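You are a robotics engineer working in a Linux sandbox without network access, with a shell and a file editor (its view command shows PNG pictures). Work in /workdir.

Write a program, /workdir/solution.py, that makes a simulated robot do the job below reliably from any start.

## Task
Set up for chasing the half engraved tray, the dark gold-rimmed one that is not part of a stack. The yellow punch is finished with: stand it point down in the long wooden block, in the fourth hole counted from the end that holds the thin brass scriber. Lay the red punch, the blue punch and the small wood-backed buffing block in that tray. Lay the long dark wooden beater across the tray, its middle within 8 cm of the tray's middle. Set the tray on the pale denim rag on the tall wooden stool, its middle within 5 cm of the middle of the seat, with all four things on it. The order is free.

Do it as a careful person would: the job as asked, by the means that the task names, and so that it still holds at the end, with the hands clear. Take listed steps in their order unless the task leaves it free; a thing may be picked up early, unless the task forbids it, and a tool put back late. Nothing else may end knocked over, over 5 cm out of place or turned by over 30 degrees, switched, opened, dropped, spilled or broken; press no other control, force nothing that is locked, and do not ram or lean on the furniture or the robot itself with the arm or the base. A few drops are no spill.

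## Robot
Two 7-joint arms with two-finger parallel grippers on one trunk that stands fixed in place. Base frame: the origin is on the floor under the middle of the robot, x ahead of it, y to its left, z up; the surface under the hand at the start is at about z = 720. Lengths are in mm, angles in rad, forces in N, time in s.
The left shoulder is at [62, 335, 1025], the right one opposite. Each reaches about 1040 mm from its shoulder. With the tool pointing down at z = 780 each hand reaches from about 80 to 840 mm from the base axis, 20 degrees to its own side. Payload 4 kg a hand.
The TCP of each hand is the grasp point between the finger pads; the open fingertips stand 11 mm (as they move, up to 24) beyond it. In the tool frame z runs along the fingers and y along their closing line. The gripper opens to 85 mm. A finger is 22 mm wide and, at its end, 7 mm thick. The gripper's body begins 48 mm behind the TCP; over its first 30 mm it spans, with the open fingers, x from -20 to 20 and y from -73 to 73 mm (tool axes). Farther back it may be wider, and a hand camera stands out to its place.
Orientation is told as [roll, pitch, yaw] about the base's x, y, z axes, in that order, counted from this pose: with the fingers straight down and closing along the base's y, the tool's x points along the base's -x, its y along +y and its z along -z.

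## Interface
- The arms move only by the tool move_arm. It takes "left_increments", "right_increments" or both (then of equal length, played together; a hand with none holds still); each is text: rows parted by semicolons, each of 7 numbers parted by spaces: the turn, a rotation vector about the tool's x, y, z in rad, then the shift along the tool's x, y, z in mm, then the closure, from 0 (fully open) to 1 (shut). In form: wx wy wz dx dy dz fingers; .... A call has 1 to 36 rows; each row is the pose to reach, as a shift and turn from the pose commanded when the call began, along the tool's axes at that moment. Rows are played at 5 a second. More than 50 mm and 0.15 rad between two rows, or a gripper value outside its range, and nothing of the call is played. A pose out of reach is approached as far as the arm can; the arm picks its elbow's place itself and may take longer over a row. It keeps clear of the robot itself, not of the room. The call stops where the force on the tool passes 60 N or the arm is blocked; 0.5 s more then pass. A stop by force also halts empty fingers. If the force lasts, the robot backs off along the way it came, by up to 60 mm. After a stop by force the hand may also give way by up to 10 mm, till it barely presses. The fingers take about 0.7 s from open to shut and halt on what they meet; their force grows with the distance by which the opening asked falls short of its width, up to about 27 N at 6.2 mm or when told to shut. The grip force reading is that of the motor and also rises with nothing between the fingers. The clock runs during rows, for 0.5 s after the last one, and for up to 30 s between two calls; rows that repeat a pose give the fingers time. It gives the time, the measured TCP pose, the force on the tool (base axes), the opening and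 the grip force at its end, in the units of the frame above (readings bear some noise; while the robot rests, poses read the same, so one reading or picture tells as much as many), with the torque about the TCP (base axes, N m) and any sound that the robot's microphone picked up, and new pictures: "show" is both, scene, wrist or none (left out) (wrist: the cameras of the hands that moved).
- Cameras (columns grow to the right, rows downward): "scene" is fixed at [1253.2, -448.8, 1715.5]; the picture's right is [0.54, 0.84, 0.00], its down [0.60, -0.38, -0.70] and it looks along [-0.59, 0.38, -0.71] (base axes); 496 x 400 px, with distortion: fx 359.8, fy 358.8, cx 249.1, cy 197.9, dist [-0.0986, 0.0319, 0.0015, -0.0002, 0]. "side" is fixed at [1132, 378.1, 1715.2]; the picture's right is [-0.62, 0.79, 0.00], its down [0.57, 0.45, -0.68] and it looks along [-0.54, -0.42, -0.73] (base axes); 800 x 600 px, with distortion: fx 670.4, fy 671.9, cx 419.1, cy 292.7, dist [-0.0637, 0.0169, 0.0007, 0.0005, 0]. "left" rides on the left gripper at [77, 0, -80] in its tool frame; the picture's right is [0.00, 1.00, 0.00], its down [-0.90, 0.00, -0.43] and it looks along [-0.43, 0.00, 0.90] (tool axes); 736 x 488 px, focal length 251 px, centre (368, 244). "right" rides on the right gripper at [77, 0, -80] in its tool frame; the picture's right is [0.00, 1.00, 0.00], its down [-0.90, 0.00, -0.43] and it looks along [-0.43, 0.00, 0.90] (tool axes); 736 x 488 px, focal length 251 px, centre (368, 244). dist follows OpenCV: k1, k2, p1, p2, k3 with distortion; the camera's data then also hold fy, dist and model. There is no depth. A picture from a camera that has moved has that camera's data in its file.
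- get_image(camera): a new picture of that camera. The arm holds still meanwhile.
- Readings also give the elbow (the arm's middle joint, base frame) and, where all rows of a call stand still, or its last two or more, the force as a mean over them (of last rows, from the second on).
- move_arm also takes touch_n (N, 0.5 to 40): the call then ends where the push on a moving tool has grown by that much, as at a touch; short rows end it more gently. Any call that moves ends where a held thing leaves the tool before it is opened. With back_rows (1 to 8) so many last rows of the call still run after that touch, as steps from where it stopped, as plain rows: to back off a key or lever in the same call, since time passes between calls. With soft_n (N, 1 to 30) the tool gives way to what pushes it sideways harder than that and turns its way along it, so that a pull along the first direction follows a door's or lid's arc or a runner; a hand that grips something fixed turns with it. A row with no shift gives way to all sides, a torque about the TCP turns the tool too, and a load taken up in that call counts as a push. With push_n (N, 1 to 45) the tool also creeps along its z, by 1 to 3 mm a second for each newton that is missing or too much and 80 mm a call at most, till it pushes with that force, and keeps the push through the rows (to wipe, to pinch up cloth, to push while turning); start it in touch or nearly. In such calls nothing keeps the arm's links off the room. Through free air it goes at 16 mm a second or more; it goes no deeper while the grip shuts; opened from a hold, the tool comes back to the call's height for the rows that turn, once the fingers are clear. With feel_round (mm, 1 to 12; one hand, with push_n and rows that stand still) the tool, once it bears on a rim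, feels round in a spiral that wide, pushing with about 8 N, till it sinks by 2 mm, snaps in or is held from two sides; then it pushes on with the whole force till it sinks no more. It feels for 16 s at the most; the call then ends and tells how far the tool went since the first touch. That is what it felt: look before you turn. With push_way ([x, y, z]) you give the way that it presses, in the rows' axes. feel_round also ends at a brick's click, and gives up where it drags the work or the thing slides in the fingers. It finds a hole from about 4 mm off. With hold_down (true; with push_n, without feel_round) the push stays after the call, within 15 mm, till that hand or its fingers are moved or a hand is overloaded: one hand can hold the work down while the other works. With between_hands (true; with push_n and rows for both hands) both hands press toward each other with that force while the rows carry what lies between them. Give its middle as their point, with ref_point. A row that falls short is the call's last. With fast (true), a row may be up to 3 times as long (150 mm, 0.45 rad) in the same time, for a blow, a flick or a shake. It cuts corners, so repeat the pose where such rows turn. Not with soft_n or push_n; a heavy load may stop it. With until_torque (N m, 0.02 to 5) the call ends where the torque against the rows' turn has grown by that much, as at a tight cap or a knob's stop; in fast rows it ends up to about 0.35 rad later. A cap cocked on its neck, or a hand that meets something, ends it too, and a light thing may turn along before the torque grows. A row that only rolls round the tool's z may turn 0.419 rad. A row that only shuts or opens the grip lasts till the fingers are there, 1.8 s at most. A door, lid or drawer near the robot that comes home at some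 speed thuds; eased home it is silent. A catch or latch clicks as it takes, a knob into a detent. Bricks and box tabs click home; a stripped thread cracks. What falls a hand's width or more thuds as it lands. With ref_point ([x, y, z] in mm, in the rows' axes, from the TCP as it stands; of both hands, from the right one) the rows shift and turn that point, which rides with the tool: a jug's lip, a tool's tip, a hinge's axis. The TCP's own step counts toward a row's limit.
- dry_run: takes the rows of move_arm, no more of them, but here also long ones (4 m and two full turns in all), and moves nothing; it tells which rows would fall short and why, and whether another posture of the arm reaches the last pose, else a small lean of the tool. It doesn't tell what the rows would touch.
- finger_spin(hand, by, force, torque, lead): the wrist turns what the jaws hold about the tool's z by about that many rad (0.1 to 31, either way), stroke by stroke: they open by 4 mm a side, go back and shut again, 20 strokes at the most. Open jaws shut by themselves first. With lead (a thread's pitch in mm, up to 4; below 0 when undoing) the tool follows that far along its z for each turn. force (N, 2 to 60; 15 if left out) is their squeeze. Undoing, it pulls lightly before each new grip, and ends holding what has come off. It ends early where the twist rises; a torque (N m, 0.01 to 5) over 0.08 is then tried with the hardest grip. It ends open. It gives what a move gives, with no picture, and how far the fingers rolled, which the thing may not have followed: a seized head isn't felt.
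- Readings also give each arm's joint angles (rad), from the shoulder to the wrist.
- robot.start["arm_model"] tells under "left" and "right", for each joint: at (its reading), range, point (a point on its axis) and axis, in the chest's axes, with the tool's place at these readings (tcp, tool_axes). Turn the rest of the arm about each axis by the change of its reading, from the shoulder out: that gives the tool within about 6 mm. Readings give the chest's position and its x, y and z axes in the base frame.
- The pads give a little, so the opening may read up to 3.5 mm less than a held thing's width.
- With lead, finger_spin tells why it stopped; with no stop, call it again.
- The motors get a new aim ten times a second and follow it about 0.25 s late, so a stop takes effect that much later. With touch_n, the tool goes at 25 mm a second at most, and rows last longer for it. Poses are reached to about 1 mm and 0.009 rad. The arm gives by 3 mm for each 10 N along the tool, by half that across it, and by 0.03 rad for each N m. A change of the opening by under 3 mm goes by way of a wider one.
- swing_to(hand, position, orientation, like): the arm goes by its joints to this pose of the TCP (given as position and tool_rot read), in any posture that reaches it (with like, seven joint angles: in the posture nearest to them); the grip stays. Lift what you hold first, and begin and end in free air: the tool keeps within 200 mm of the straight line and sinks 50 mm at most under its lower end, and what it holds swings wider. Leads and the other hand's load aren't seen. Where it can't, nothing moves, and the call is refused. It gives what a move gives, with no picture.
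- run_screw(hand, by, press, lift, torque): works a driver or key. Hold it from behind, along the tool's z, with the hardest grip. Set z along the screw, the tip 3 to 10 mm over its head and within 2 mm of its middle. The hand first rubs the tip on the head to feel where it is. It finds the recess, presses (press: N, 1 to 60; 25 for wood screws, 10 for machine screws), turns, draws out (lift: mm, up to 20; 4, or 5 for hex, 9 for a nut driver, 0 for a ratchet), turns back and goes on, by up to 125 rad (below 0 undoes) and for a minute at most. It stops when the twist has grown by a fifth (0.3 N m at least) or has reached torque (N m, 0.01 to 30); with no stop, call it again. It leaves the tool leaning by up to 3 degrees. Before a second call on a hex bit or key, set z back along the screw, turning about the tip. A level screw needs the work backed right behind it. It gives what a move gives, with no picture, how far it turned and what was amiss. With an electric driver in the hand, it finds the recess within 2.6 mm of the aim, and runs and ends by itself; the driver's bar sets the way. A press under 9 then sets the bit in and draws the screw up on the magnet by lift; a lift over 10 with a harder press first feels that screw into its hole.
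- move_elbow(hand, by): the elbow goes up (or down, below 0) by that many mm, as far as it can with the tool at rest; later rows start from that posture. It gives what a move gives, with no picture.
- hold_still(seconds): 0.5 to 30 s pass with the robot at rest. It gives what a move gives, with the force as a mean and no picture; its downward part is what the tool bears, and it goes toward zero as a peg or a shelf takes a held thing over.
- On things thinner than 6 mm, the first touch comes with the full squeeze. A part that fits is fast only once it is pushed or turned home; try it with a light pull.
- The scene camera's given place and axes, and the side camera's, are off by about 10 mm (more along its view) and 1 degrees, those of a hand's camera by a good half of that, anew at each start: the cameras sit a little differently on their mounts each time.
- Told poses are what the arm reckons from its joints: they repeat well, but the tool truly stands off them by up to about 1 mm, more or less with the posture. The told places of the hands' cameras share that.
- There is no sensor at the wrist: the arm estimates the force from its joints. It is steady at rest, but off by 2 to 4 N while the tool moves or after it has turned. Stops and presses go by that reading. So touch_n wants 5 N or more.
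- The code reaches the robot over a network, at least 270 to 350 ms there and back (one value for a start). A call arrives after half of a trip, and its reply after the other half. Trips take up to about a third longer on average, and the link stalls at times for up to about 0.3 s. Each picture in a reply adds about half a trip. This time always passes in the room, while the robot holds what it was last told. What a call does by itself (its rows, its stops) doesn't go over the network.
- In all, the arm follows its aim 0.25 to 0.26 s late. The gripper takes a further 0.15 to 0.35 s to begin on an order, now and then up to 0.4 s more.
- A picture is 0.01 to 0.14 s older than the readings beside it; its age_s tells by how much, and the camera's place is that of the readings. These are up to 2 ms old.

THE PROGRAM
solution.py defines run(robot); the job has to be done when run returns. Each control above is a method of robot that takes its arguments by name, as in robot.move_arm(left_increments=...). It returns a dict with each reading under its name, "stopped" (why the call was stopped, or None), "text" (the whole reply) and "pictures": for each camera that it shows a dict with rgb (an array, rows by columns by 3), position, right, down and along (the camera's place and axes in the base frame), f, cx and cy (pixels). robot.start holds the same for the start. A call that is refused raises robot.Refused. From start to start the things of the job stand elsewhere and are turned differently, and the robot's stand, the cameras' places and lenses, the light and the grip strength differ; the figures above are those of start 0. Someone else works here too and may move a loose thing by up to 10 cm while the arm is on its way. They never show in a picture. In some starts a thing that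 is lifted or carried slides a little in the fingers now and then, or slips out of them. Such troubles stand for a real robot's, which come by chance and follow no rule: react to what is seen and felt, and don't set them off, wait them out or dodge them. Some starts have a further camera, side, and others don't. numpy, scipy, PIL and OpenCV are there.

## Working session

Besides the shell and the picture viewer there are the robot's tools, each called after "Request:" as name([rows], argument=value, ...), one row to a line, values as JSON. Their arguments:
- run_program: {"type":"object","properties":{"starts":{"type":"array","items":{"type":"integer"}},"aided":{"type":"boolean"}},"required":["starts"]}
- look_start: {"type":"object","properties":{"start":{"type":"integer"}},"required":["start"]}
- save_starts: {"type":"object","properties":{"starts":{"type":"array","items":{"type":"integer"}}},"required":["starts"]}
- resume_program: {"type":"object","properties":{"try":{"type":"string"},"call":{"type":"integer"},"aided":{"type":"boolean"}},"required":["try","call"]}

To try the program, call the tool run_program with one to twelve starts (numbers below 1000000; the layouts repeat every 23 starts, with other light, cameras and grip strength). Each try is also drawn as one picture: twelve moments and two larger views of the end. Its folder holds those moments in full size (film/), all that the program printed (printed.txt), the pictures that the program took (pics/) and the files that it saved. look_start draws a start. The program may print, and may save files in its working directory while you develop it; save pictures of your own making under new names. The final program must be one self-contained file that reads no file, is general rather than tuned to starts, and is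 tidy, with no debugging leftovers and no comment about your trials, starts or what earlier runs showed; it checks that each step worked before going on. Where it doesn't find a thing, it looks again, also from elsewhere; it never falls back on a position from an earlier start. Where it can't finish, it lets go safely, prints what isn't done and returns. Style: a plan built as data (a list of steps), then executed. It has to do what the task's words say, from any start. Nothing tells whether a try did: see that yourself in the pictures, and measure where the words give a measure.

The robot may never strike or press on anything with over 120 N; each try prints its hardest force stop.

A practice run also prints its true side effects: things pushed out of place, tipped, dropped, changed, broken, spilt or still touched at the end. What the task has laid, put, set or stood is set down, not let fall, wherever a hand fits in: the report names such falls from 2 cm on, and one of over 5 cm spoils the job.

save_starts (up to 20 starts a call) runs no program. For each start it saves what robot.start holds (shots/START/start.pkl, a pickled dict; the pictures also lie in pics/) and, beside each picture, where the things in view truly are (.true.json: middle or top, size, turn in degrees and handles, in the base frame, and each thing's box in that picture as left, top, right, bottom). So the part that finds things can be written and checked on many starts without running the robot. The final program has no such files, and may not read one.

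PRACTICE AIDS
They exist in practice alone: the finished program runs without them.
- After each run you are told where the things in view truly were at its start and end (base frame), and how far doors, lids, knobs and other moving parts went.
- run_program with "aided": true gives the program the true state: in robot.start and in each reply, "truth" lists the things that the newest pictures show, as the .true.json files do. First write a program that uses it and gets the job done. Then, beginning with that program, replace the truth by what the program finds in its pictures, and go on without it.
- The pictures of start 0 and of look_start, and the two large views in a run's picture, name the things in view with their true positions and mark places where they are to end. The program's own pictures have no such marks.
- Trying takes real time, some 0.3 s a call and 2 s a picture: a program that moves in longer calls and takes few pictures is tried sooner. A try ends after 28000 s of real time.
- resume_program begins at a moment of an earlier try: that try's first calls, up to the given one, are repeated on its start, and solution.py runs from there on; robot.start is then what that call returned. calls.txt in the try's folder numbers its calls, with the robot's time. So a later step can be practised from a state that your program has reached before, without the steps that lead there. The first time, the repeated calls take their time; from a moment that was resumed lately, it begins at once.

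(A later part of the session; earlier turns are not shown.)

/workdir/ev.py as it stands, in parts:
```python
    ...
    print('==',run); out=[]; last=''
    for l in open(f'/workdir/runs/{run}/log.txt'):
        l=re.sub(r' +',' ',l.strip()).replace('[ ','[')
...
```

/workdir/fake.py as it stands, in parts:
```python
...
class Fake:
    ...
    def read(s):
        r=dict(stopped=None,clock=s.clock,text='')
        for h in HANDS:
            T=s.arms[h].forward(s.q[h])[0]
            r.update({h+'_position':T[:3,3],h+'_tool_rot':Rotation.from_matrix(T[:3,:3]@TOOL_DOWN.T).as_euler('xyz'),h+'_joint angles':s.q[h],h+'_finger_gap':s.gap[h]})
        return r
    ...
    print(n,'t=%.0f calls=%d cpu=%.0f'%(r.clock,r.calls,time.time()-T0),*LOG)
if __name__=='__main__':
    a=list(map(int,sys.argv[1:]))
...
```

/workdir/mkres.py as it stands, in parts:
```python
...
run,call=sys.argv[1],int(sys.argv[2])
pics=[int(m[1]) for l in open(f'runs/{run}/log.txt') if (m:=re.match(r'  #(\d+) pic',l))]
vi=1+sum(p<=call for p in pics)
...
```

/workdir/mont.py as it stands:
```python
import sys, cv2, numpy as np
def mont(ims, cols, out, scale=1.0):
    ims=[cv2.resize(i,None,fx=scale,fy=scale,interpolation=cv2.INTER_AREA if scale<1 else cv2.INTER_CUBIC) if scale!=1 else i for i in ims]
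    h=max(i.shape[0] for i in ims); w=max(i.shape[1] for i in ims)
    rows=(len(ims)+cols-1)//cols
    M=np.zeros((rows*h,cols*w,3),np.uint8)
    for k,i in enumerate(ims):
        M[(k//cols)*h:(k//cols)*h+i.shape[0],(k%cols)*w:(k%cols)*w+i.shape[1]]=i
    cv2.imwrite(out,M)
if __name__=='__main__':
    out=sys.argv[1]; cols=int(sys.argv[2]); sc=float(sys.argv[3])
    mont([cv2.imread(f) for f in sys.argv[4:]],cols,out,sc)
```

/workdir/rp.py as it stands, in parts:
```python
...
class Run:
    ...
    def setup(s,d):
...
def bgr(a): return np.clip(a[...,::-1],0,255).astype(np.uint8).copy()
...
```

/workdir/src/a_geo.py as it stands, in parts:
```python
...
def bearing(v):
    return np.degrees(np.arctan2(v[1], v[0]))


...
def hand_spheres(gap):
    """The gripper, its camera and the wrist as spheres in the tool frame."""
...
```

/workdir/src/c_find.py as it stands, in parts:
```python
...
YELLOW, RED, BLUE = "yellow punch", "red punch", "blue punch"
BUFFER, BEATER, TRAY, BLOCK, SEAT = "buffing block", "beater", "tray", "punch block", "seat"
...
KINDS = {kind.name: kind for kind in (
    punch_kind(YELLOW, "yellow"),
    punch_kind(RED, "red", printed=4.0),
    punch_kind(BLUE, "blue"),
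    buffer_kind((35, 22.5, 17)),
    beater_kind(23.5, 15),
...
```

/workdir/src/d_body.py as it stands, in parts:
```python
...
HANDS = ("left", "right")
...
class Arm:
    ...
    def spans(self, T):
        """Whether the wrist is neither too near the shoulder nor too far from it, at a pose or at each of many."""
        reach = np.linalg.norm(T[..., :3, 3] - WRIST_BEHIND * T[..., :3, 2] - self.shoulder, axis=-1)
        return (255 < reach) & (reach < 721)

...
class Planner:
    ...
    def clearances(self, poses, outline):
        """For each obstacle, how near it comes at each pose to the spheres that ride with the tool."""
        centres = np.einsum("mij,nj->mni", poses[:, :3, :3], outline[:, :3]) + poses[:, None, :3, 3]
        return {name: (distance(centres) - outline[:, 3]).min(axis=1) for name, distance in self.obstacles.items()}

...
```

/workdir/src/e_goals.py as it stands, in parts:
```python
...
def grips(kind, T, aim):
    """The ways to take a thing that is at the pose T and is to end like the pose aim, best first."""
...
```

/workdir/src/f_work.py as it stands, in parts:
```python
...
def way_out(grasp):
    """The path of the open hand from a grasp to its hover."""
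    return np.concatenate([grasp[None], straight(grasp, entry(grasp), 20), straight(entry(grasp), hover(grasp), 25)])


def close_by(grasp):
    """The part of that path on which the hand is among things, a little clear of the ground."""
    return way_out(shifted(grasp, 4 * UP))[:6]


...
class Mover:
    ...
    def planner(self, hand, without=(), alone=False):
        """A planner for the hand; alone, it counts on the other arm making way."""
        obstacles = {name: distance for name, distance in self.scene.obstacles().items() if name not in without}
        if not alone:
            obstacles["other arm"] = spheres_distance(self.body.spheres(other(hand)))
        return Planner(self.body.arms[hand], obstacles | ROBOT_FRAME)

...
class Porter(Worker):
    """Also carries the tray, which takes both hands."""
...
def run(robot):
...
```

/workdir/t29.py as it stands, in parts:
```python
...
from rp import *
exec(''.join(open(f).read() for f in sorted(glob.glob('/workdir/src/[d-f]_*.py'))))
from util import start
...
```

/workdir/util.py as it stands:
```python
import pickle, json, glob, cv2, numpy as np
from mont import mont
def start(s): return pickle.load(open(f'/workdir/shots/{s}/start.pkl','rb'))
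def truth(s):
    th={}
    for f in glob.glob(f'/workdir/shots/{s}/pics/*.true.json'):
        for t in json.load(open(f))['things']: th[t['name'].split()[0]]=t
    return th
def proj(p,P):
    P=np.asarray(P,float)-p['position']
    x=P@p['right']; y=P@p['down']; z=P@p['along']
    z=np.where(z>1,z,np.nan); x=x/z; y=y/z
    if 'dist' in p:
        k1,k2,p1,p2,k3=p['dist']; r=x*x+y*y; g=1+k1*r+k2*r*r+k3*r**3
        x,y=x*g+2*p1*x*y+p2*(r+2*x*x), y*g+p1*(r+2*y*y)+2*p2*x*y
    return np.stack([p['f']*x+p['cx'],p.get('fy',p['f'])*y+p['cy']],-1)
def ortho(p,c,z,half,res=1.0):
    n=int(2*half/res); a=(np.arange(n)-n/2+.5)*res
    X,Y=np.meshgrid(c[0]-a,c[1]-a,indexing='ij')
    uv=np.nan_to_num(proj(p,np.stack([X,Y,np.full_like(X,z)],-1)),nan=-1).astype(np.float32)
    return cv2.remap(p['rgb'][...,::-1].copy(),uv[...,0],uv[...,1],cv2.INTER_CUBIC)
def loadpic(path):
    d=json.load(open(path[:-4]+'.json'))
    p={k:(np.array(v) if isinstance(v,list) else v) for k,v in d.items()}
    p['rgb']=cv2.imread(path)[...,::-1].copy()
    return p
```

```bash
cd /workdir; python ev.py 030_start304 | tail -22; python ev.py 030_start302 | head -14; cat > t37.py <<'EOF'
import glob, sys, time, pickle
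from rp import *
exec(''.join(open(f).read() for f in sorted(glob.glob('/workdir/src/[d-f]_*.py'))))
from util import start
def world(run,call):
    R=Run(run); pics=[int(m[1]) for l in open(f'runs/{run}/log.txt') if (m:=re.match(r'  #(\d+) pic',l))]
    vi=1+sum(p<=call for p in pics); d=[d for d in R.spots if d['views'][0]<=vi][-1]; sc,vs=R.setup(d)
    class Rb: start=start(int(run.split('start')[1])%23)
    w=Porter(Rb); w.scene=sc
    return w,sc,vs[0],R
if __name__=='__main__':
    w,sc,v,R=world('030_start303',29); T=sc.poses[BLUE]; print(T[:3,3],bearing(T[:3,0]),sc.stacks,[ (sc.poses[BLOCK]@t)[:3,3] for t in sc.tools])
    cv2.imwrite('v/x.png',bgr(v.rgb))
    for h in HANDS:
        pl=w.planner(h,[BLUE],True)
        for g in grips(KINDS[BLUE],T,T)[:20]:
            G=T@g.tool; print(h,G[:3,2],g.opening,pl.arm.spans(way_out(G)).all(),{k:round(float(x.min())) for k,x in pl.clearances(close_by(G),hand_spheres(g.opening)).items() if x.min()<8 and k!='table'})
EOF
python t37.py
```

```text
#192 red: 1.07[440 -70 737] 1.01[439 -72 737] L-3 C+ A !slip 
#205 red: 1.02[473 -140 737] 1.09[472 -141 737] L-3 C+ A L-1 1.03[466 -139 737] 
#223 buf: 0.96[275 222 737 ] 0.87[275 222 737 ] C+ SAB[494 -52 878 ] !slip 
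#235 buf: 0.94[500 -43 748 ] 0.92[502 -44 748 ] C+ SAB[565 -30 851] !slip 
#247 buf: 0.84[550 -26 752]E[-2 -0 -5] 0.81[549 -28 751]E[-3 -2 -6] C+ SAB[577 -84 869] !slip 
#260 buf: 0.95[525 -73 748 ] 0.94[526 -73 748 ] C+ A L1 0.94[491 -26 748 ] 
#276 bea: 1.16[547 -524 735 ] 1.18[544 -523 735 ] C+ SAB[578 -448 848 ] !slip 
#289 bea: 1.10[541 -372 743] 1.17[535 -369 743]E[-7 2 0] C+ SAB[509 -83 914] !slip 
#303 bea: 0.97[478 -92 784]E[-5 2 2] 1.03[491 -98 785]E[7 -3 3] C+ A L-2 0.98[453 -95 782]E[-10 2 2] 
#320 tra: C+ C+ L7 
#343 yel: 0.80[473 223 775]S 
#345 bea: 0.82[858 132 1123] C- !the fingers did not  
#351 bea: 0.72[858 134 1123]E[0 2 -4] 0.83[858 132 1123]E[0 0 -4] C- !the fingers did not  
#359 blu: 0.70[870 36 1088]E[0 -0 -4] 
#361 bea: 0.83[861 131 1121]E[4 -1 -6] C- !the fingers did not  
#367 bea: 0.72[862 133 1121]E[6 0 -5] 0.82[861 131 1121]E[5 -1 -5] C- !the fingers did not  
#375 buf: 0.84[911 191 1099 ]E[-3 0 -4 ] 
#377 bea: 0.80[861 128 1121]E[5 -4 -5] C- !the fingers did not  
#383 bea: 0.71[863 133 1121]E[7 0 -6] 0.83[861 131 1121]E[5 -2 -6] C- !the fingers did not  
#391 bea: 0.73[860 132 1121]E[4 -0 -6] 0.82[861 131 1121]E[5 -2 -6] C- !the fingers did not  
#399 bea: 0.73[861 133 1121]E[5 0 -6] 0.82[861 131 1121]E[5 -1 -6] C- !the fingers did not  
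#407 bea: 0.73[861 132 1121]E[5 -0 -6] 0.83[861 131 1121]E[5 -1 -6] C- !the fingers did not 
== 030_start302

#12 blu: 0.86[529 309 775]S C+ SAB[514 318 872] !slip 
#22 blu: 1.00[522 293 768] 1.07[523 293 768] L-2 C+ !slip 
#34 blu: 1.02[523 294 768] 1.07[523 293 768] L-2 C+ SAB[540 110 937] !slip 
#48 blu: 0.97[616 148 726] 1.08[617 149 726] L-2 C+ A L1 1.07[516 -136 737] 
#67 yel: 1.01[505 -47 737] L-2 C+ A SAB[512 265 803 ] SAB[502 257 804 ] IT ? 
#124 yel: 0.62[515 267 775]SE[-0 3 1] 
#130 red: 1.11[340 170 726] L-2 C+ SAB[358 179 824] !slip 
#141 red: 1.02[368 169 726] 1.07[368 168 726] L-2 C+ SAB[476 52 871] !slip 
#155 red: 1.01[566 15 737] 1.09[563 16 737] L-2 C+ A L-0 1.02[527 -96 737] 
#173 buf: 0.96[361 266 737 ] C+ A L3 0.93[534 23 748 ] 
#187 bea: 1.19[540 -394 735 ]E[-4 -1 0 ] C+ SAB[556 -162 876] !slip 
#198 bea: 1.09[549 -160 776] 1.13[550 -161 777 ] C+ SAB[600 -120 854] !slip 
[596.3 349.8 726.5] 87.95824195385022 [array([ 667.9,  589.3, 1002. ])] [array([530.6, 168.2, 805.3]), array([530.5, 191.8, 780. ])]
left [ 0. -0. -1.] 37.0 True {'punch block': -6, 'stack 0': -33}
left [-0.  0. -1.] 37.0 True {'punch block': -6}
left [ 0.   0.3 -1. ] 37.0 True {'punch block': -6, 'stack 0': -4}
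left [-0.  -0.3 -1. ] 37.0 True {'punch block': -5, 'stack 0': -54}
left [-0.  -0.3 -1. ] 37.0 True {'punch block': -5, 'stack 0': -78}
left [ 0.   0.3 -1. ] 37.0 True {'punch block': -6}
left [ 0.   0.5 -0.9] 37.0 True {'punch block': -6}
left [-0.  -0.5 -0.9] 37.0 True {'punch block': -6, 'stack 0': -104}
left [ 0.   0.8 -0.6] 37.0 True {'punch block': -14}
left [-0.  -0.8 -0.6] 37.0 True {'punch block': -6, 'stack 0': -158}
left [ 0. -0. -1.] 25.0 True {'punch block': -3, 'stack 0': -33}
left [-0.  0. -1.] 25.0 True {'punch block': -3}
left [ 0.   0.3 -1. ] 25.0 True {'punch block': -3, 'stack 0': -4}
left [-0.  -0.3 -1. ] 25.0 True {'punch block': -3, 'stack 0': -54}
left [-0.  -0.3 -1. ] 25.0 True {'punch block': -3, 'stack 0': -78}
left [ 0.   0.3 -1. ] 25.0 True {'punch block': -3}
left [ 0.   0.5 -0.9] 25.0 True {'punch block': -7}
left [-0.  -0.5 -0.9] 25.0 True {'punch block': -6, 'stack 0': -104}
left [ 0.   0.8 -0.6] 25.0 True {'punch block': -8}
left [-0.  -0.8 -0.6] 25.0 True {'punch block': -6, 'stack 0': -158}
right [ 0. -0. -1.] 37.0 False {'punch block': -6, 'stack 0': -33}
right [-0.  0. -1.] 37.0 False {'punch block': -6}
right [ 0.   0.3 -1. ] 37.0 False {'punch block': -6, 'stack 0': -4}
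right [-0.  -0.3 -1. ] 37.0 False {'punch block': -5, 'stack 0': -54}
right [-0.  -0.3 -1. ] 37.0 False {'punch block': -5, 'stack 0': -78}
right [ 0.   0.3 -1. ] 37.0 False {'punch block': -6}
right [ 0.   0.5 -0.9] 37.0 False {'punch block': -6}
right [-0.  -0.5 -0.9] 37.0 False {'punch block': -6, 'stack 0': -104}
right [ 0.   0.8 -0.6] 37.0 True {'punch block': -14}
right [-0.  -0.8 -0.6] 37.0 False {'punch block': -6, 'stack 0': -158}
right [ 0. -0. -1.] 25.0 False {'punch block': -3, 'stack 0': -33}
right [-0.  0. -1.] 25.0 False {'punch block': -3}
right [ 0.   0.3 -1. ] 25.0 False {'punch block': -3, 'stack 0': -4}
right [-0.  -0.3 -1. ] 25.0 False {'punch block': -3, 'stack 0': -54}
right [-0.  -0.3 -1. ] 25.0 False {'punch block': -3, 'stack 0': -78}
right [ 0.   0.3 -1. ] 25.0 False {'punch block': -3}
right [ 0.   0.5 -0.9] 25.0 False {'punch block': -7}
right [-0.  -0.5 -0.9] 25.0 False {'punch block': -6, 'stack 0': -104}
right [ 0.   0.8 -0.6] 25.0 True {'punch block': -8}
right [-0.  -0.8 -0.6] 25.0 False {'punch block': -6, 'stack 0': -158}
```

View /workdir/v/x.png

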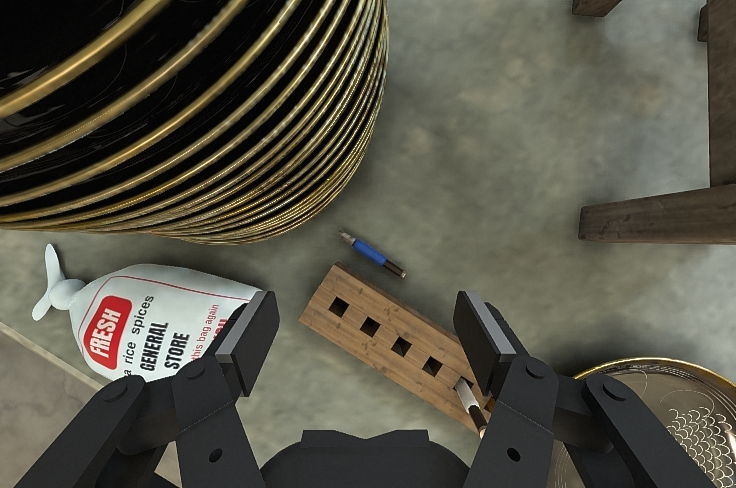

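```bash
cd /workdir; ls; wc -l src/*.py; ls runs | tail -20
```

```text
cal.pkl
dev.py
e1.py
e2.py
e3.py
e4.py
e5.py
e6.py
e7.py
e8.py
e9.py
ed.py
ev.py
ex.py
fake.py
fall.sh
lg.py
log.py
log.txt
mk.sh
mkres.py
mont.py
mv.py
pics
rec.pkl
rp.py
rs.py
runs
sab.py
shots
solution.py
src
src_v1
src_v2
src_v3
src_v4
start0
t1.py
t10.py
t11.py
t12.py
t13.py
t14.py
t15.py
t16.py
t17.py
t18.py
t19.py
t2.py
t20.py
t21.py
t22.py
t23.py
t24.py
t25.py
t26.py
t27.py
t28.py
t29.py
t3.py
t30.py
t31.py
t32.py
t33.py
t34.py
t35.py
t36.py
t37.py
t4.py
t5.py
t6.py
t7.py
t8.py
t9.py
tab.py
tr.py
util.py
v
x1.py
x2.py
xl.py
xlib.py
  127 src/a_geo.py
  173 src/b_view.py
  482 src/c_find.py
  296 src/d_body.py
  199 src/e_goals.py
  740 src/f_work.py
 2017 total
025_start101
025_start102
025_start104
025_start105
025_start106
025_start16
026_start16
027_start207
027_start209
027_start212
027_start215
027_start216
027_start220
028_start207
029_start105
030_start301
030_start302
030_start303
030_start304
tmp
```

```bash
cd /workdir; cat src/a_geo.py src/b_view.py
```

```text
"""Sets up for chasing a tray: puts the yellow punch away, lays the other tools in and across the tray,
and carries the tray to the stool with both hands.

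The job is the list PLAN at the end of this file. Each step names a thing and a goal; a goal gives the poses that
would meet it and tells from the hand cameras' pictures whether it is met. A step is taken up again for as long as
a look shows that it is not done, so that slips and things that were moved are made good.
"""

import collections
import contextlib
import functools
import itertools
from dataclasses import dataclass, field, replace

import cv2
import numpy as np
from scipy import ndimage, optimize
from scipy.spatial import cKDTree
from scipy.spatial.transform import Rotation

# ------------------------------------------------------------------ geometry
# A pose is a 4 x 4 matrix in the base frame. Lengths are in mm, named angles in degrees.

UP = np.array([0.0, 0.0, 1.0])
TOOL_DOWN = np.diag([-1.0, 1.0, -1.0])


def vec(*values):
    return np.array(values, float)


def unit(v):
    return v / np.linalg.norm(v)


def pose(place=(0, 0, 0), axes=np.eye(3)):
    T = np.eye(4)
    T[:3, :3], T[:3, 3] = axes, place
    return T


def inverse(T):
    return pose(-T[:3, :3].T @ T[:3, 3], T[:3, :3].T)


def shifted(T, by):
    return pose(T[:3, 3] + by, T[:3, :3])


def carry(T, points):
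    return np.asarray(points, float) @ T[:3, :3].T + T[:3, 3]


def carry_spheres(T, spheres):
    return np.column_stack([carry(T, spheres[:, :3]), spheres[:, 3]])


def turn(rotation_vector):
    return cv2.Rodrigues(np.asarray(rotation_vector, float))[0]


def turn_of(axes):
    return Rotation.from_matrix(axes).as_rotvec()


def about(axis, degrees):
    return turn(np.eye(3)["xyz".index(axis)] * np.radians(degrees))


def heading(degrees):
    return vec(np.cos(np.radians(degrees)), np.sin(np.radians(degrees)), 0)


def bearing(v):
    return np.degrees(np.arctan2(v[1], v[0]))


def wrapped(degrees):
    return (degrees + 180) % 360 - 180


def level(place, yaw=0.0):
    return pose(place, about("z", yaw))


def leaning(yaw, lean):
    """Tool axes that lean from straight down toward the bearing yaw, where the camera is too."""
    return about("z", yaw) @ about("y", -lean) @ about("x", 180)


def flat_distance(a, b):
    return float(np.hypot(a[0] - b[0], a[1] - b[1]))


def fanned(middle, step, count):
    """Values that spread out to both sides of the middle one."""
    return [middle + step * k for k in sorted(range(-count, count + 1), key=abs)]


def chain(start, end, count, radius):
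    """Spheres (x, y, z, radius) in a line."""
    return [[*p, radius] for p in np.linspace(start, end, count)]


def finger_reach(gap):
    """How far the fingertips stand beyond the TCP at this opening."""
    return 24 - 57 * (1 - np.sqrt(1 - (gap / 114 - 0.103) ** 2))


def hand_spheres(gap):
    """The gripper, its camera and the wrist as spheres in the tool frame."""
    y, tip = gap / 2, finger_reach(gap)
    knuckle = (55 + gap / 12, -63 - gap / 3.6)
    side = [[0, 40, -80, 16], [0, 15, -86, 24]]
    side += chain((16, 22, -78), (-16, 22, -78), 2, 14) + chain((10, 13, -58), (-10, 13, -58), 2, 10)
    for x in (-7, 0, 7):
        side += chain((x, y + 4, tip - 4), (x, y + 4, tip - 34), 5, 4)
    for x in (-1, 1):
        side += chain((7 * x, y + 10, tip - 30), (7 * x, y + 25, tip - 51), 3, 7)
        side += chain((6 * x, y + 25, tip - 51), (6 * x, *knuckle), 5, 7.5)[1:]
        side += chain((13 * x, y + 8, tip - 45), (13 * x, 13, -77), 4, 7)
    side += [[77, 12, -92, 20], [58, 28, -155, 25]]
    middle = [[16, 0, -78, 15], [-16, 0, -78, 15], [0, 0, -108, 40], [50, 0, -112, 22]]
    middle += chain((10, 0, -58), (-10, 0, -58), 2, 10) + chain((0, 0, -150), (0, 0, -310), 5, 48)
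    return np.vstack([side, np.array(side) * (1, -1, 1, 1), middle])


# ------------------------------------------------------------------ pictures

TABLE = 720.0   # the height of its top


class Patch:
    """A level grid of places, onto which pictures are mapped as seen from straight above."""

    def __init__(self, centre, half, step):
        self.step = step
        counts = np.ceil(np.broadcast_to(half, 2) / step).astype(int)
        self.corner = vec(centre[0], centre[1]) - counts * step
        self.shape = tuple(2 * counts + 1)
        self.xy = self.place(np.moveaxis(np.indices(self.shape), 0, -1))

    def place(self, cell):
        return self.corner + np.asarray(cell, float) * self.step

    def at_height(self, z):
        return np.dstack([self.xy, np.broadcast_to(z, self.shape)])


def ramp(values, start, end):
    return np.clip((values - start) / (end - start), 0, 1)


# How well a pixel fits each look, from log(red / green), log(green / blue) and log brightness,
# all three counted from the table's colour.
LOOKS = {
    "yellow": lambda rg, gb, light: (ramp(gb, 0.35, 0.9) * ramp(rg, 0.7, 0.45)
                                     * ramp(light + gb.clip(0.9, 1.7), 0.1, 0.4)),
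    "red": lambda rg, gb, light: ramp(rg, 0.45, 1.0) * ramp(gb, 0.4, 0.1),
    "blue": lambda rg, gb, light: ramp(rg + gb, -0.45, -0.9) * ramp(light, 0.1, -0.2),
    "gold": lambda rg, gb, light: ramp(gb, 0.12, 0.5) * ramp(rg, 0.7, 0.45),
    "wood": lambda rg, gb, light: ramp(rg, 0.09, 0.17) * ramp(gb, 0.03, 0.13) * ramp(rg + gb, 0.85, 0.6),
    "brown": lambda rg, gb, light: ramp(rg - 0.35 * gb, 0.02, 0.07) * ramp(rg, 0.4, 0.25) * ramp(light, -1.2, -0.85),
    "felt": lambda rg, gb, light: (ramp(light, 0, 0.3) * ramp(light, 0.8, 0.6) * ramp(abs(rg - 0.02), 0.1, 0.04)
                                   * ramp(abs(gb + 0.03), 0.14, 0.07)),
    "denim": lambda rg, gb, light: ramp(rg, -0.03, -0.07) * ramp(gb, -0.02, -0.07) * ramp(light, -0.4, -0.1),
    "brass": lambda rg, gb, light: ramp(gb, 0.3, 0.55) * ramp(rg, 0.7, 0.45),
    "dark": lambda rg, gb, light: ramp(light, -0.55, -1.2),
    "light": lambda rg, gb, light: ramp(light, -0.9, 0.2),
}


@dataclass(eq=False)
class Camera:
    """What is learnt about a hand camera: its offset from the told mount, and its colour cast."""
    mount: np.ndarray = field(default_factory=lambda: np.zeros(6))
    table_colour: np.ndarray = None


class View:
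    """A picture from a hand camera. Its pose follows the mount correction as that is refined."""

    def __init__(self, picture, camera, blockers):
        axes = np.column_stack([picture[k] for k in ("right", "down", "along")])
        self.told = pose(picture["position"], Rotation.from_matrix(axes).as_matrix())
        self.camera, self.blockers, self.looks = camera, blockers, {}
        self.focal, self.centre = picture["f"], vec(picture["cx"], picture["cy"])
        self.rgb = np.asarray(picture["rgb"], np.float32) + 4
        self.grey = np.log(self.rgb.mean(axis=2))
        self.mask()
        if camera.table_colour is None:
            colours, seen = self.sample(Patch((500, 0), (250, 500), 5).at_height(TABLE), self.rgb)
            camera.table_colour = np.median(colours[seen], axis=0)

    @property
    def pose(self):
        return self.told @ pose(self.camera.mount[:3], turn(self.camera.mount[3:]))

    @property
    def place(self):
        return self.pose[:3, 3]

    def mask(self):
        """Marks as unseen the pixels that the robot's own spheres cover."""
        height, width = self.rgb.shape[:2]
        rays = self.rays(np.dstack(np.meshgrid(np.arange(1.5, width, 4), np.arange(1.5, height, 4))))
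        rays /= np.linalg.norm(rays, axis=2, keepdims=True)
        toward, radii = self.blockers[:, :3] - self.place, self.blockers[:, 3] + 3
        tangents = (toward ** 2).sum(axis=1) - radii ** 2
        outside = tangents > 30 ** 2
        clear = (rays @ toward[outside].T < np.sqrt(tangents[outside])).all(axis=2)
        self.clear = cv2.resize(cv2.erode(clear.astype(np.float32), np.ones((3, 3))), (width, height))

    def rays(self, pixels):
        T = self.pose
        return (np.asarray(pixels) - self.centre) / self.focal @ T[:3, :2].T + T[:3, 2]

    def project(self, points):
        local = carry(inverse(self.pose), points)
        return self.centre + self.focal * local[..., :2] / np.maximum(local[..., 2:], 1e-3)

    def on_plane(self, pixels, z):
        """Where the rays through these pixels meet the height z."""
        place, rays = self.place, self.rays(pixels)
        return place + rays * ((z - place[2]) / rays[..., 2])[..., None]

    def look(self, name):
        if name not in self.looks:
            r, g, b = np.moveaxis(np.log(blur(self.rgb, 0.7) / self.camera.table_colour), 2, 0)
            self.looks[name] = blur(LOOKS[name](r - g, g - b, (r + g + b) / 3), 0.7)
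        return self.looks[name]

    def sample(self, points, image):
        """The image's values at a 2D array of points, and whether each of them is seen."""
        pixels = np.clip(self.project(points), -9, 9999).astype(np.float32)
        values = cv2.remap(image, pixels, None, cv2.INTER_LINEAR, borderMode=cv2.BORDER_REPLICATE)
        return values, cv2.remap(self.clear, pixels, None, cv2.INTER_LINEAR) > 0.99


def blur(image, sigma):
    return cv2.GaussianBlur(np.asarray(image, np.float32), (0, 0), sigma)


def peak_of(scores):
    """The best cell of a score map, to a fraction of a cell, and its score."""
    cell = np.unravel_index(np.argmax(scores), scores.shape)
    fine = vec(*cell)
    for axis, step in enumerate(np.eye(2, dtype=int)):
        if 0 < cell[axis] < scores.shape[axis] - 1:
            a, b, c = (scores[tuple(cell + k * step)] for k in (-1, 0, 1))
            fine[axis] += 0.5 * (a - c) / min(a - 2 * b + c, -1e-9)
    return fine, float(scores[cell])


def grain(view, patch):
    """The fine texture of the table top, free of shading, and where it is seen."""
    grey, seen = view.sample(patch.at_height(TABLE), view.grey)
    return np.clip(blur(grey, 0.8) - blur(grey, 5), -0.06, 0.06), seen


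def shared_pixels(views, reach):
    """For each two views, the pixels in which they show the same places of the table top."""
    patch, size = Patch((560, 0), (380, 720), 2.0), 14
    maps, edge = [grain(view, patch) for view in views], size + reach
    whole = [ndimage.minimum_filter(seen, 2 * size + 9, mode="constant") for _, seen in maps]
    cells = list(itertools.product(*(range(edge, n - edge, 16) for n in patch.shape)))
    for a, b in itertools.combinations(range(len(views)), 2):
        places = []
        for i, j in cells:
            if whole[a][i, j] and whole[b][i, j]:
                piece = maps[a][0][i - size:i + size + 1, j - size:j + size + 1]
                around = maps[b][0][i - edge:i + edge + 1, j - edge:j + edge + 1]
                cell, score = peak_of(cv2.matchTemplate(around, piece, cv2.TM_CCOEFF_NORMED))
                if score > 0.7 and np.abs(cell - reach).max() < reach - 0.5:
                    places.append([[*patch.place((i, j)), TABLE], [*patch.place(cell - reach + (i, j)), TABLE]])
        if places:
            yield [(views[v], views[v].project(np.array(places)[:, k])) for k, v in enumerate((a, b))]


def calibrate(views):
    """Corrects the camera mounts until all views agree on the table top."""
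    mounts = [camera.mount for camera in dict.fromkeys(view.camera for view in views)]
    units = vec(1, 1, 1, 0.002, 0.002, 0.002)

    def misfit(x, matches):
        for mount, values in zip(mounts, x.reshape(-1, 6)):
            mount[:] = values * units
        gaps = [(a.on_plane(u, TABLE) - b.on_plane(v, TABLE))[:, :2].ravel() for (a, u), (b, v) in matches]
        return np.concatenate([*gaps, x / 8])

    x = np.concatenate([mount / units for mount in mounts])
    for reach, scales in ((16, (5.0, 1.5)), (4, (0.7,))):
        matches = list(shared_pixels(views, reach))
        for scale in scales:
            x = optimize.least_squares(misfit, x, args=(matches,), loss="cauchy", f_scale=scale, max_nfev=25).x
        misfit(x, matches)
    for view in views:
        view.mask()
```

```bash
cd /workdir; cat src/e_goals.py
```

```text
# ------------------------------------------------------------------ grips

FINGER_HALF_WIDTH = 11.0


@dataclass(frozen=True, eq=False)
class Grip:
    kind: Kind
    tool: np.ndarray    # the tool's pose in the thing's frame
    width: float        # of the thing between the pads
    opening: float      # of the fingers before and after

    @property
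    def name(self):
        return self.kind.name

    def thing(self):
        """The held thing as spheres in the tool frame."""
        return carry_spheres(inverse(self.tool), self.kind.body)

    def holding(self):
        return np.vstack([hand_spheres(self.width), self.thing()])

    def fills(self, gap):
        return 0.4 * self.width < gap < self.width + 20


def top_grip(kind, yaw, lean, above, along=0.0, slack=24.0):
    """Fingers that straddle the thing at `along`, their lowest corner `above` its underside."""
    length, width, thickness = kind.half
    width, axes = 2 * (length if yaw % 180 else width), leaning(yaw, lean)
    tips = vec(along, 0, above - thickness + FINGER_HALF_WIDTH * abs(np.sin(np.radians(lean))))
    tips[:2] += min(thickness, 10) * axes[:2, 2]
    return Grip(kind, pose(tips - finger_reach(width) * axes[:, 2], axes), width, min(width + slack, OPEN))


def grips(kind, T, aim):
    """The ways to take a thing that is at the pose T and is to end like the pose aim, best first."""
    if standing(T):
        return [top_grip(kind, 180, -lean, -4, along=-10) for lean in (26, 18, 35)]
    if standing(aim):
        return [top_grip(kind, 180, -lean, 1, along=-10) for lean in (18, 26, 12)]
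    if kind.name in PUNCHES:
        return [top_grip(kind, yaw, lean, 1, along, slack) for along, slack in ((0, 24), (0, 12), (-28, 12), (18, 12))
                for lean in (0, 15, -15, 30, 50) for yaw in (0, 180)]
    if kind.name == BUFFER:
        return [top_grip(kind, yaw, lean, 2 * kind.half[2] - 28, 0, slack) for slack in (24, 12)
                for lean in (0, -15, 15, -28, 28, 50) for yaw in (0, 90)]
    return [top_grip(kind, 0, lean, 2 * kind.half[2] - 25, along, 18)
            for along in (0, 15, -15) for lean in (0, 20, 45, 52, 58)]


def presses(kind):
    """Poses of the tool, in a lying thing's frame, with the shut fingertips on top of it."""
    height = kind.half[2] + finger_reach(SHUT)
    return [pose((0, aside, height), leaning(yaw, 0)) for aside in (0, 3, -3) for yaw in (0, 180)]


def pulls(name, T):
    """Shifts by which a thing at the pose T may be dragged, the short ones first. A punch would roll if dragged
    sideways, and nothing is dragged close to the table's near edge."""
    ways = bearing(T[:3, 0]) + np.arange(0, 360, 180 if name in PUNCHES else 45)
    shifts = [length * heading(way) for length in (40, 55, 80, 120, 175) for way in ways]
    return [shift for shift in shifts if shift[0] > min(-10, 380 - T[0, 3])]


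@dataclass(frozen=True)
class Pinch:
    """A grip that lies flat on the tray's sloping wall. The wrists must be wide apart while the tray is near
    and closer together when it is far, so the pads may swivel on the wall along the way."""
    grip: Grip
    swivel: np.ndarray  # a rotation vector in the tool frame
    cost: float

    def path(self, flight, tool):
        """The poses of a tool that starts at `tool` in the tray's frame, while the tray follows the flight."""
        gone = np.linalg.norm(flight[:, :2, 3] - flight[0, :2, 3], axis=1)
        pads, turns = pose((0, 0, 5)), np.tile(np.eye(4), (len(flight), 1, 1))
        turns[:, :3, :3] = Rotation.from_rotvec(np.outer(gone / gone[-1], self.swivel)).as_matrix()
        return flight @ tool @ pads @ turns @ inverse(pads)


def pinches(hand):
    """The ways for a hand to hold its side of the tray, best first: across from the other hand, with little swivel."""
    sign, found = 1 if hand == "left" else -1, []
    for side, skew, roll in itertools.product(range(70, 127, 4), range(-10, 41, 10), (0, 180)):
        axes = leaning(180, 53) @ about("z", 90) @ about("y", -sign * skew) @ about("z", roll)
        grip = Grip(KINDS[TRAY], level((0, 0, 0), sign * side) @ pose((152, 0, 12), axes), 3.5, 22)
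        for swivel in range(0, min(43 - skew, 33), 6):
            cost = abs(side - 90) + 1.2 * swivel + 0.25 * abs(skew)
            found.append(Pinch(grip, about("z", roll) @ np.radians([0, -sign * swivel, 0]), cost))
    return sorted(found, key=lambda pinch: pinch.cost)


def rolled(T, facing):
    """The frames of a standing punch, all round its own axis, beginning with the one that faces that bearing."""
    tilt = pose(T[:3, 3], turn(np.cross(-UP, T[:3, 0])))
    return [tilt @ upright((0, 0, 0), yaw) for yaw in fanned(facing, 15, 11)]


def frames(name, T, shoulder):
    """The frames that describe a thing's pose equally well."""
    if name in PUNCHES:
        return rolled(T, bearing(shoulder - T[:3, 3])) if standing(T) else [T]
    return [T, T @ level((0, 0, 0), 180)]


# ------------------------------------------------------------------ goals
# A goal gives the poses that would meet it, best first, and tells whether the scene meets it.

def turned_at(places, yaws):
    """The spots (x, y, yaw) at each of the places with each of the yaws."""
    return np.array([(x, y, yaw) for x, y, _ in places for yaw in yaws])


@dataclass(frozen=True)
class InTray:
    """Things lie side by side along the line from the robot, so that the beater's line hides none of them."""
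    aside: float    # to the left of the tray's middle
    support, words = TRAY, "lie in the tray"

    def aims(self, scene, name):
        ahead, half = bearing(scene.place(TRAY)), scene.kinds[name].half[:2]
        spots = [xy for xy in area(fanned(0, 14, 4), fanned(self.aside, 6, 28))
                 if np.hypot(*(np.abs(xy[:2]) + half)) < TRAY_FLOOR_RADIUS + 3]
        hidden = KINDS[BEATER].half[1] + half[1]
        spots.sort(key=lambda xy: np.hypot(2 * xy[0], xy[1] - self.aside) + 100 * (abs(xy[1]) < hidden))
        places = carry(level(scene.place(TRAY), ahead), spots)
        return scene.resting(scene.kinds[name], turned_at(places, (ahead, ahead + 180)))

    def met(self, scene, name):
        place, tray = scene.place(name), scene.place(TRAY)
        return flat_distance(place, tray) < TRAY_FLOOR_RADIUS + 15 and abs(place[2] - tray[2]) < 25


@dataclass(frozen=True)
class InHole:
    number: int
    support, words = BLOCK, "stand point down in its hole"

    def aims(self, scene, name):
        return rolled(upright(scene.hole(self.number) + (KINDS[name].half[0] - HOLE_DEPTH) * UP, 0), 200)

    def met(self, scene, name):
        return standing(scene.poses[name]) and flat_distance(scene.place(name), scene.hole(self.number)) < 15


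@dataclass(frozen=True)
class OnSeat:
    within: float
    support, words = SEAT, "stand on the middle of the seat"

    def aims(self, scene, name):
        middle = scene.place(SEAT) + KINDS[name].half[2] * UP
        return [level(middle, yaw) for yaw in fanned(0, 10, 3)]

    def met(self, scene, name):
        place, seat = scene.place(name), scene.place(SEAT)
        return place[2] > seat[2] and flat_distance(place, seat) < self.within


@dataclass(frozen=True)
class AcrossTray:
    within: float
    support, words = TRAY, "lie across the tray"

    def aims(self, scene, name):
        tray = scene.place(TRAY)
        middle = tray + (KINDS[TRAY].half[2] + scene.kinds[name].half[2]) * UP
        return [level(middle, bearing(tray) + yaw + flip) @ pose((0, aside, 0))
                for yaw in fanned(0, 15, 6) for aside in fanned(0, 12, 4) for flip in (0, 180)]

    def met(self, scene, name):
        T, tray = scene.poses[name], scene.place(TRAY)
        ends = carry(T, [(side * KINDS[name].half[0], 0, 0) for side in (-1, 1)])
        return (flat_distance(T[:3, 3], tray) < self.within and T[2, 3] > tray[2]
                and min(flat_distance(end, tray) for end in ends) > TRAY_RADIUS - 4)


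@dataclass(frozen=True)
class Aside:
    """A free place on the table, between the arms, from which a thing can be taken anew."""
    support = None

    def aims(self, scene, name):
        places = area(fanned(scene.bare[0], 40, 1), fanned(scene.bare[1], 40, 1))
        return scene.resting(scene.kinds[name], turned_at(places, (-45, 135, -20, 160, -70, 110)))


@dataclass(frozen=True)
class Back:
    """The place that a thing was taken from."""
    origin: np.ndarray
    support = None

    def aims(self, scene, name):
        return [self.origin]
```

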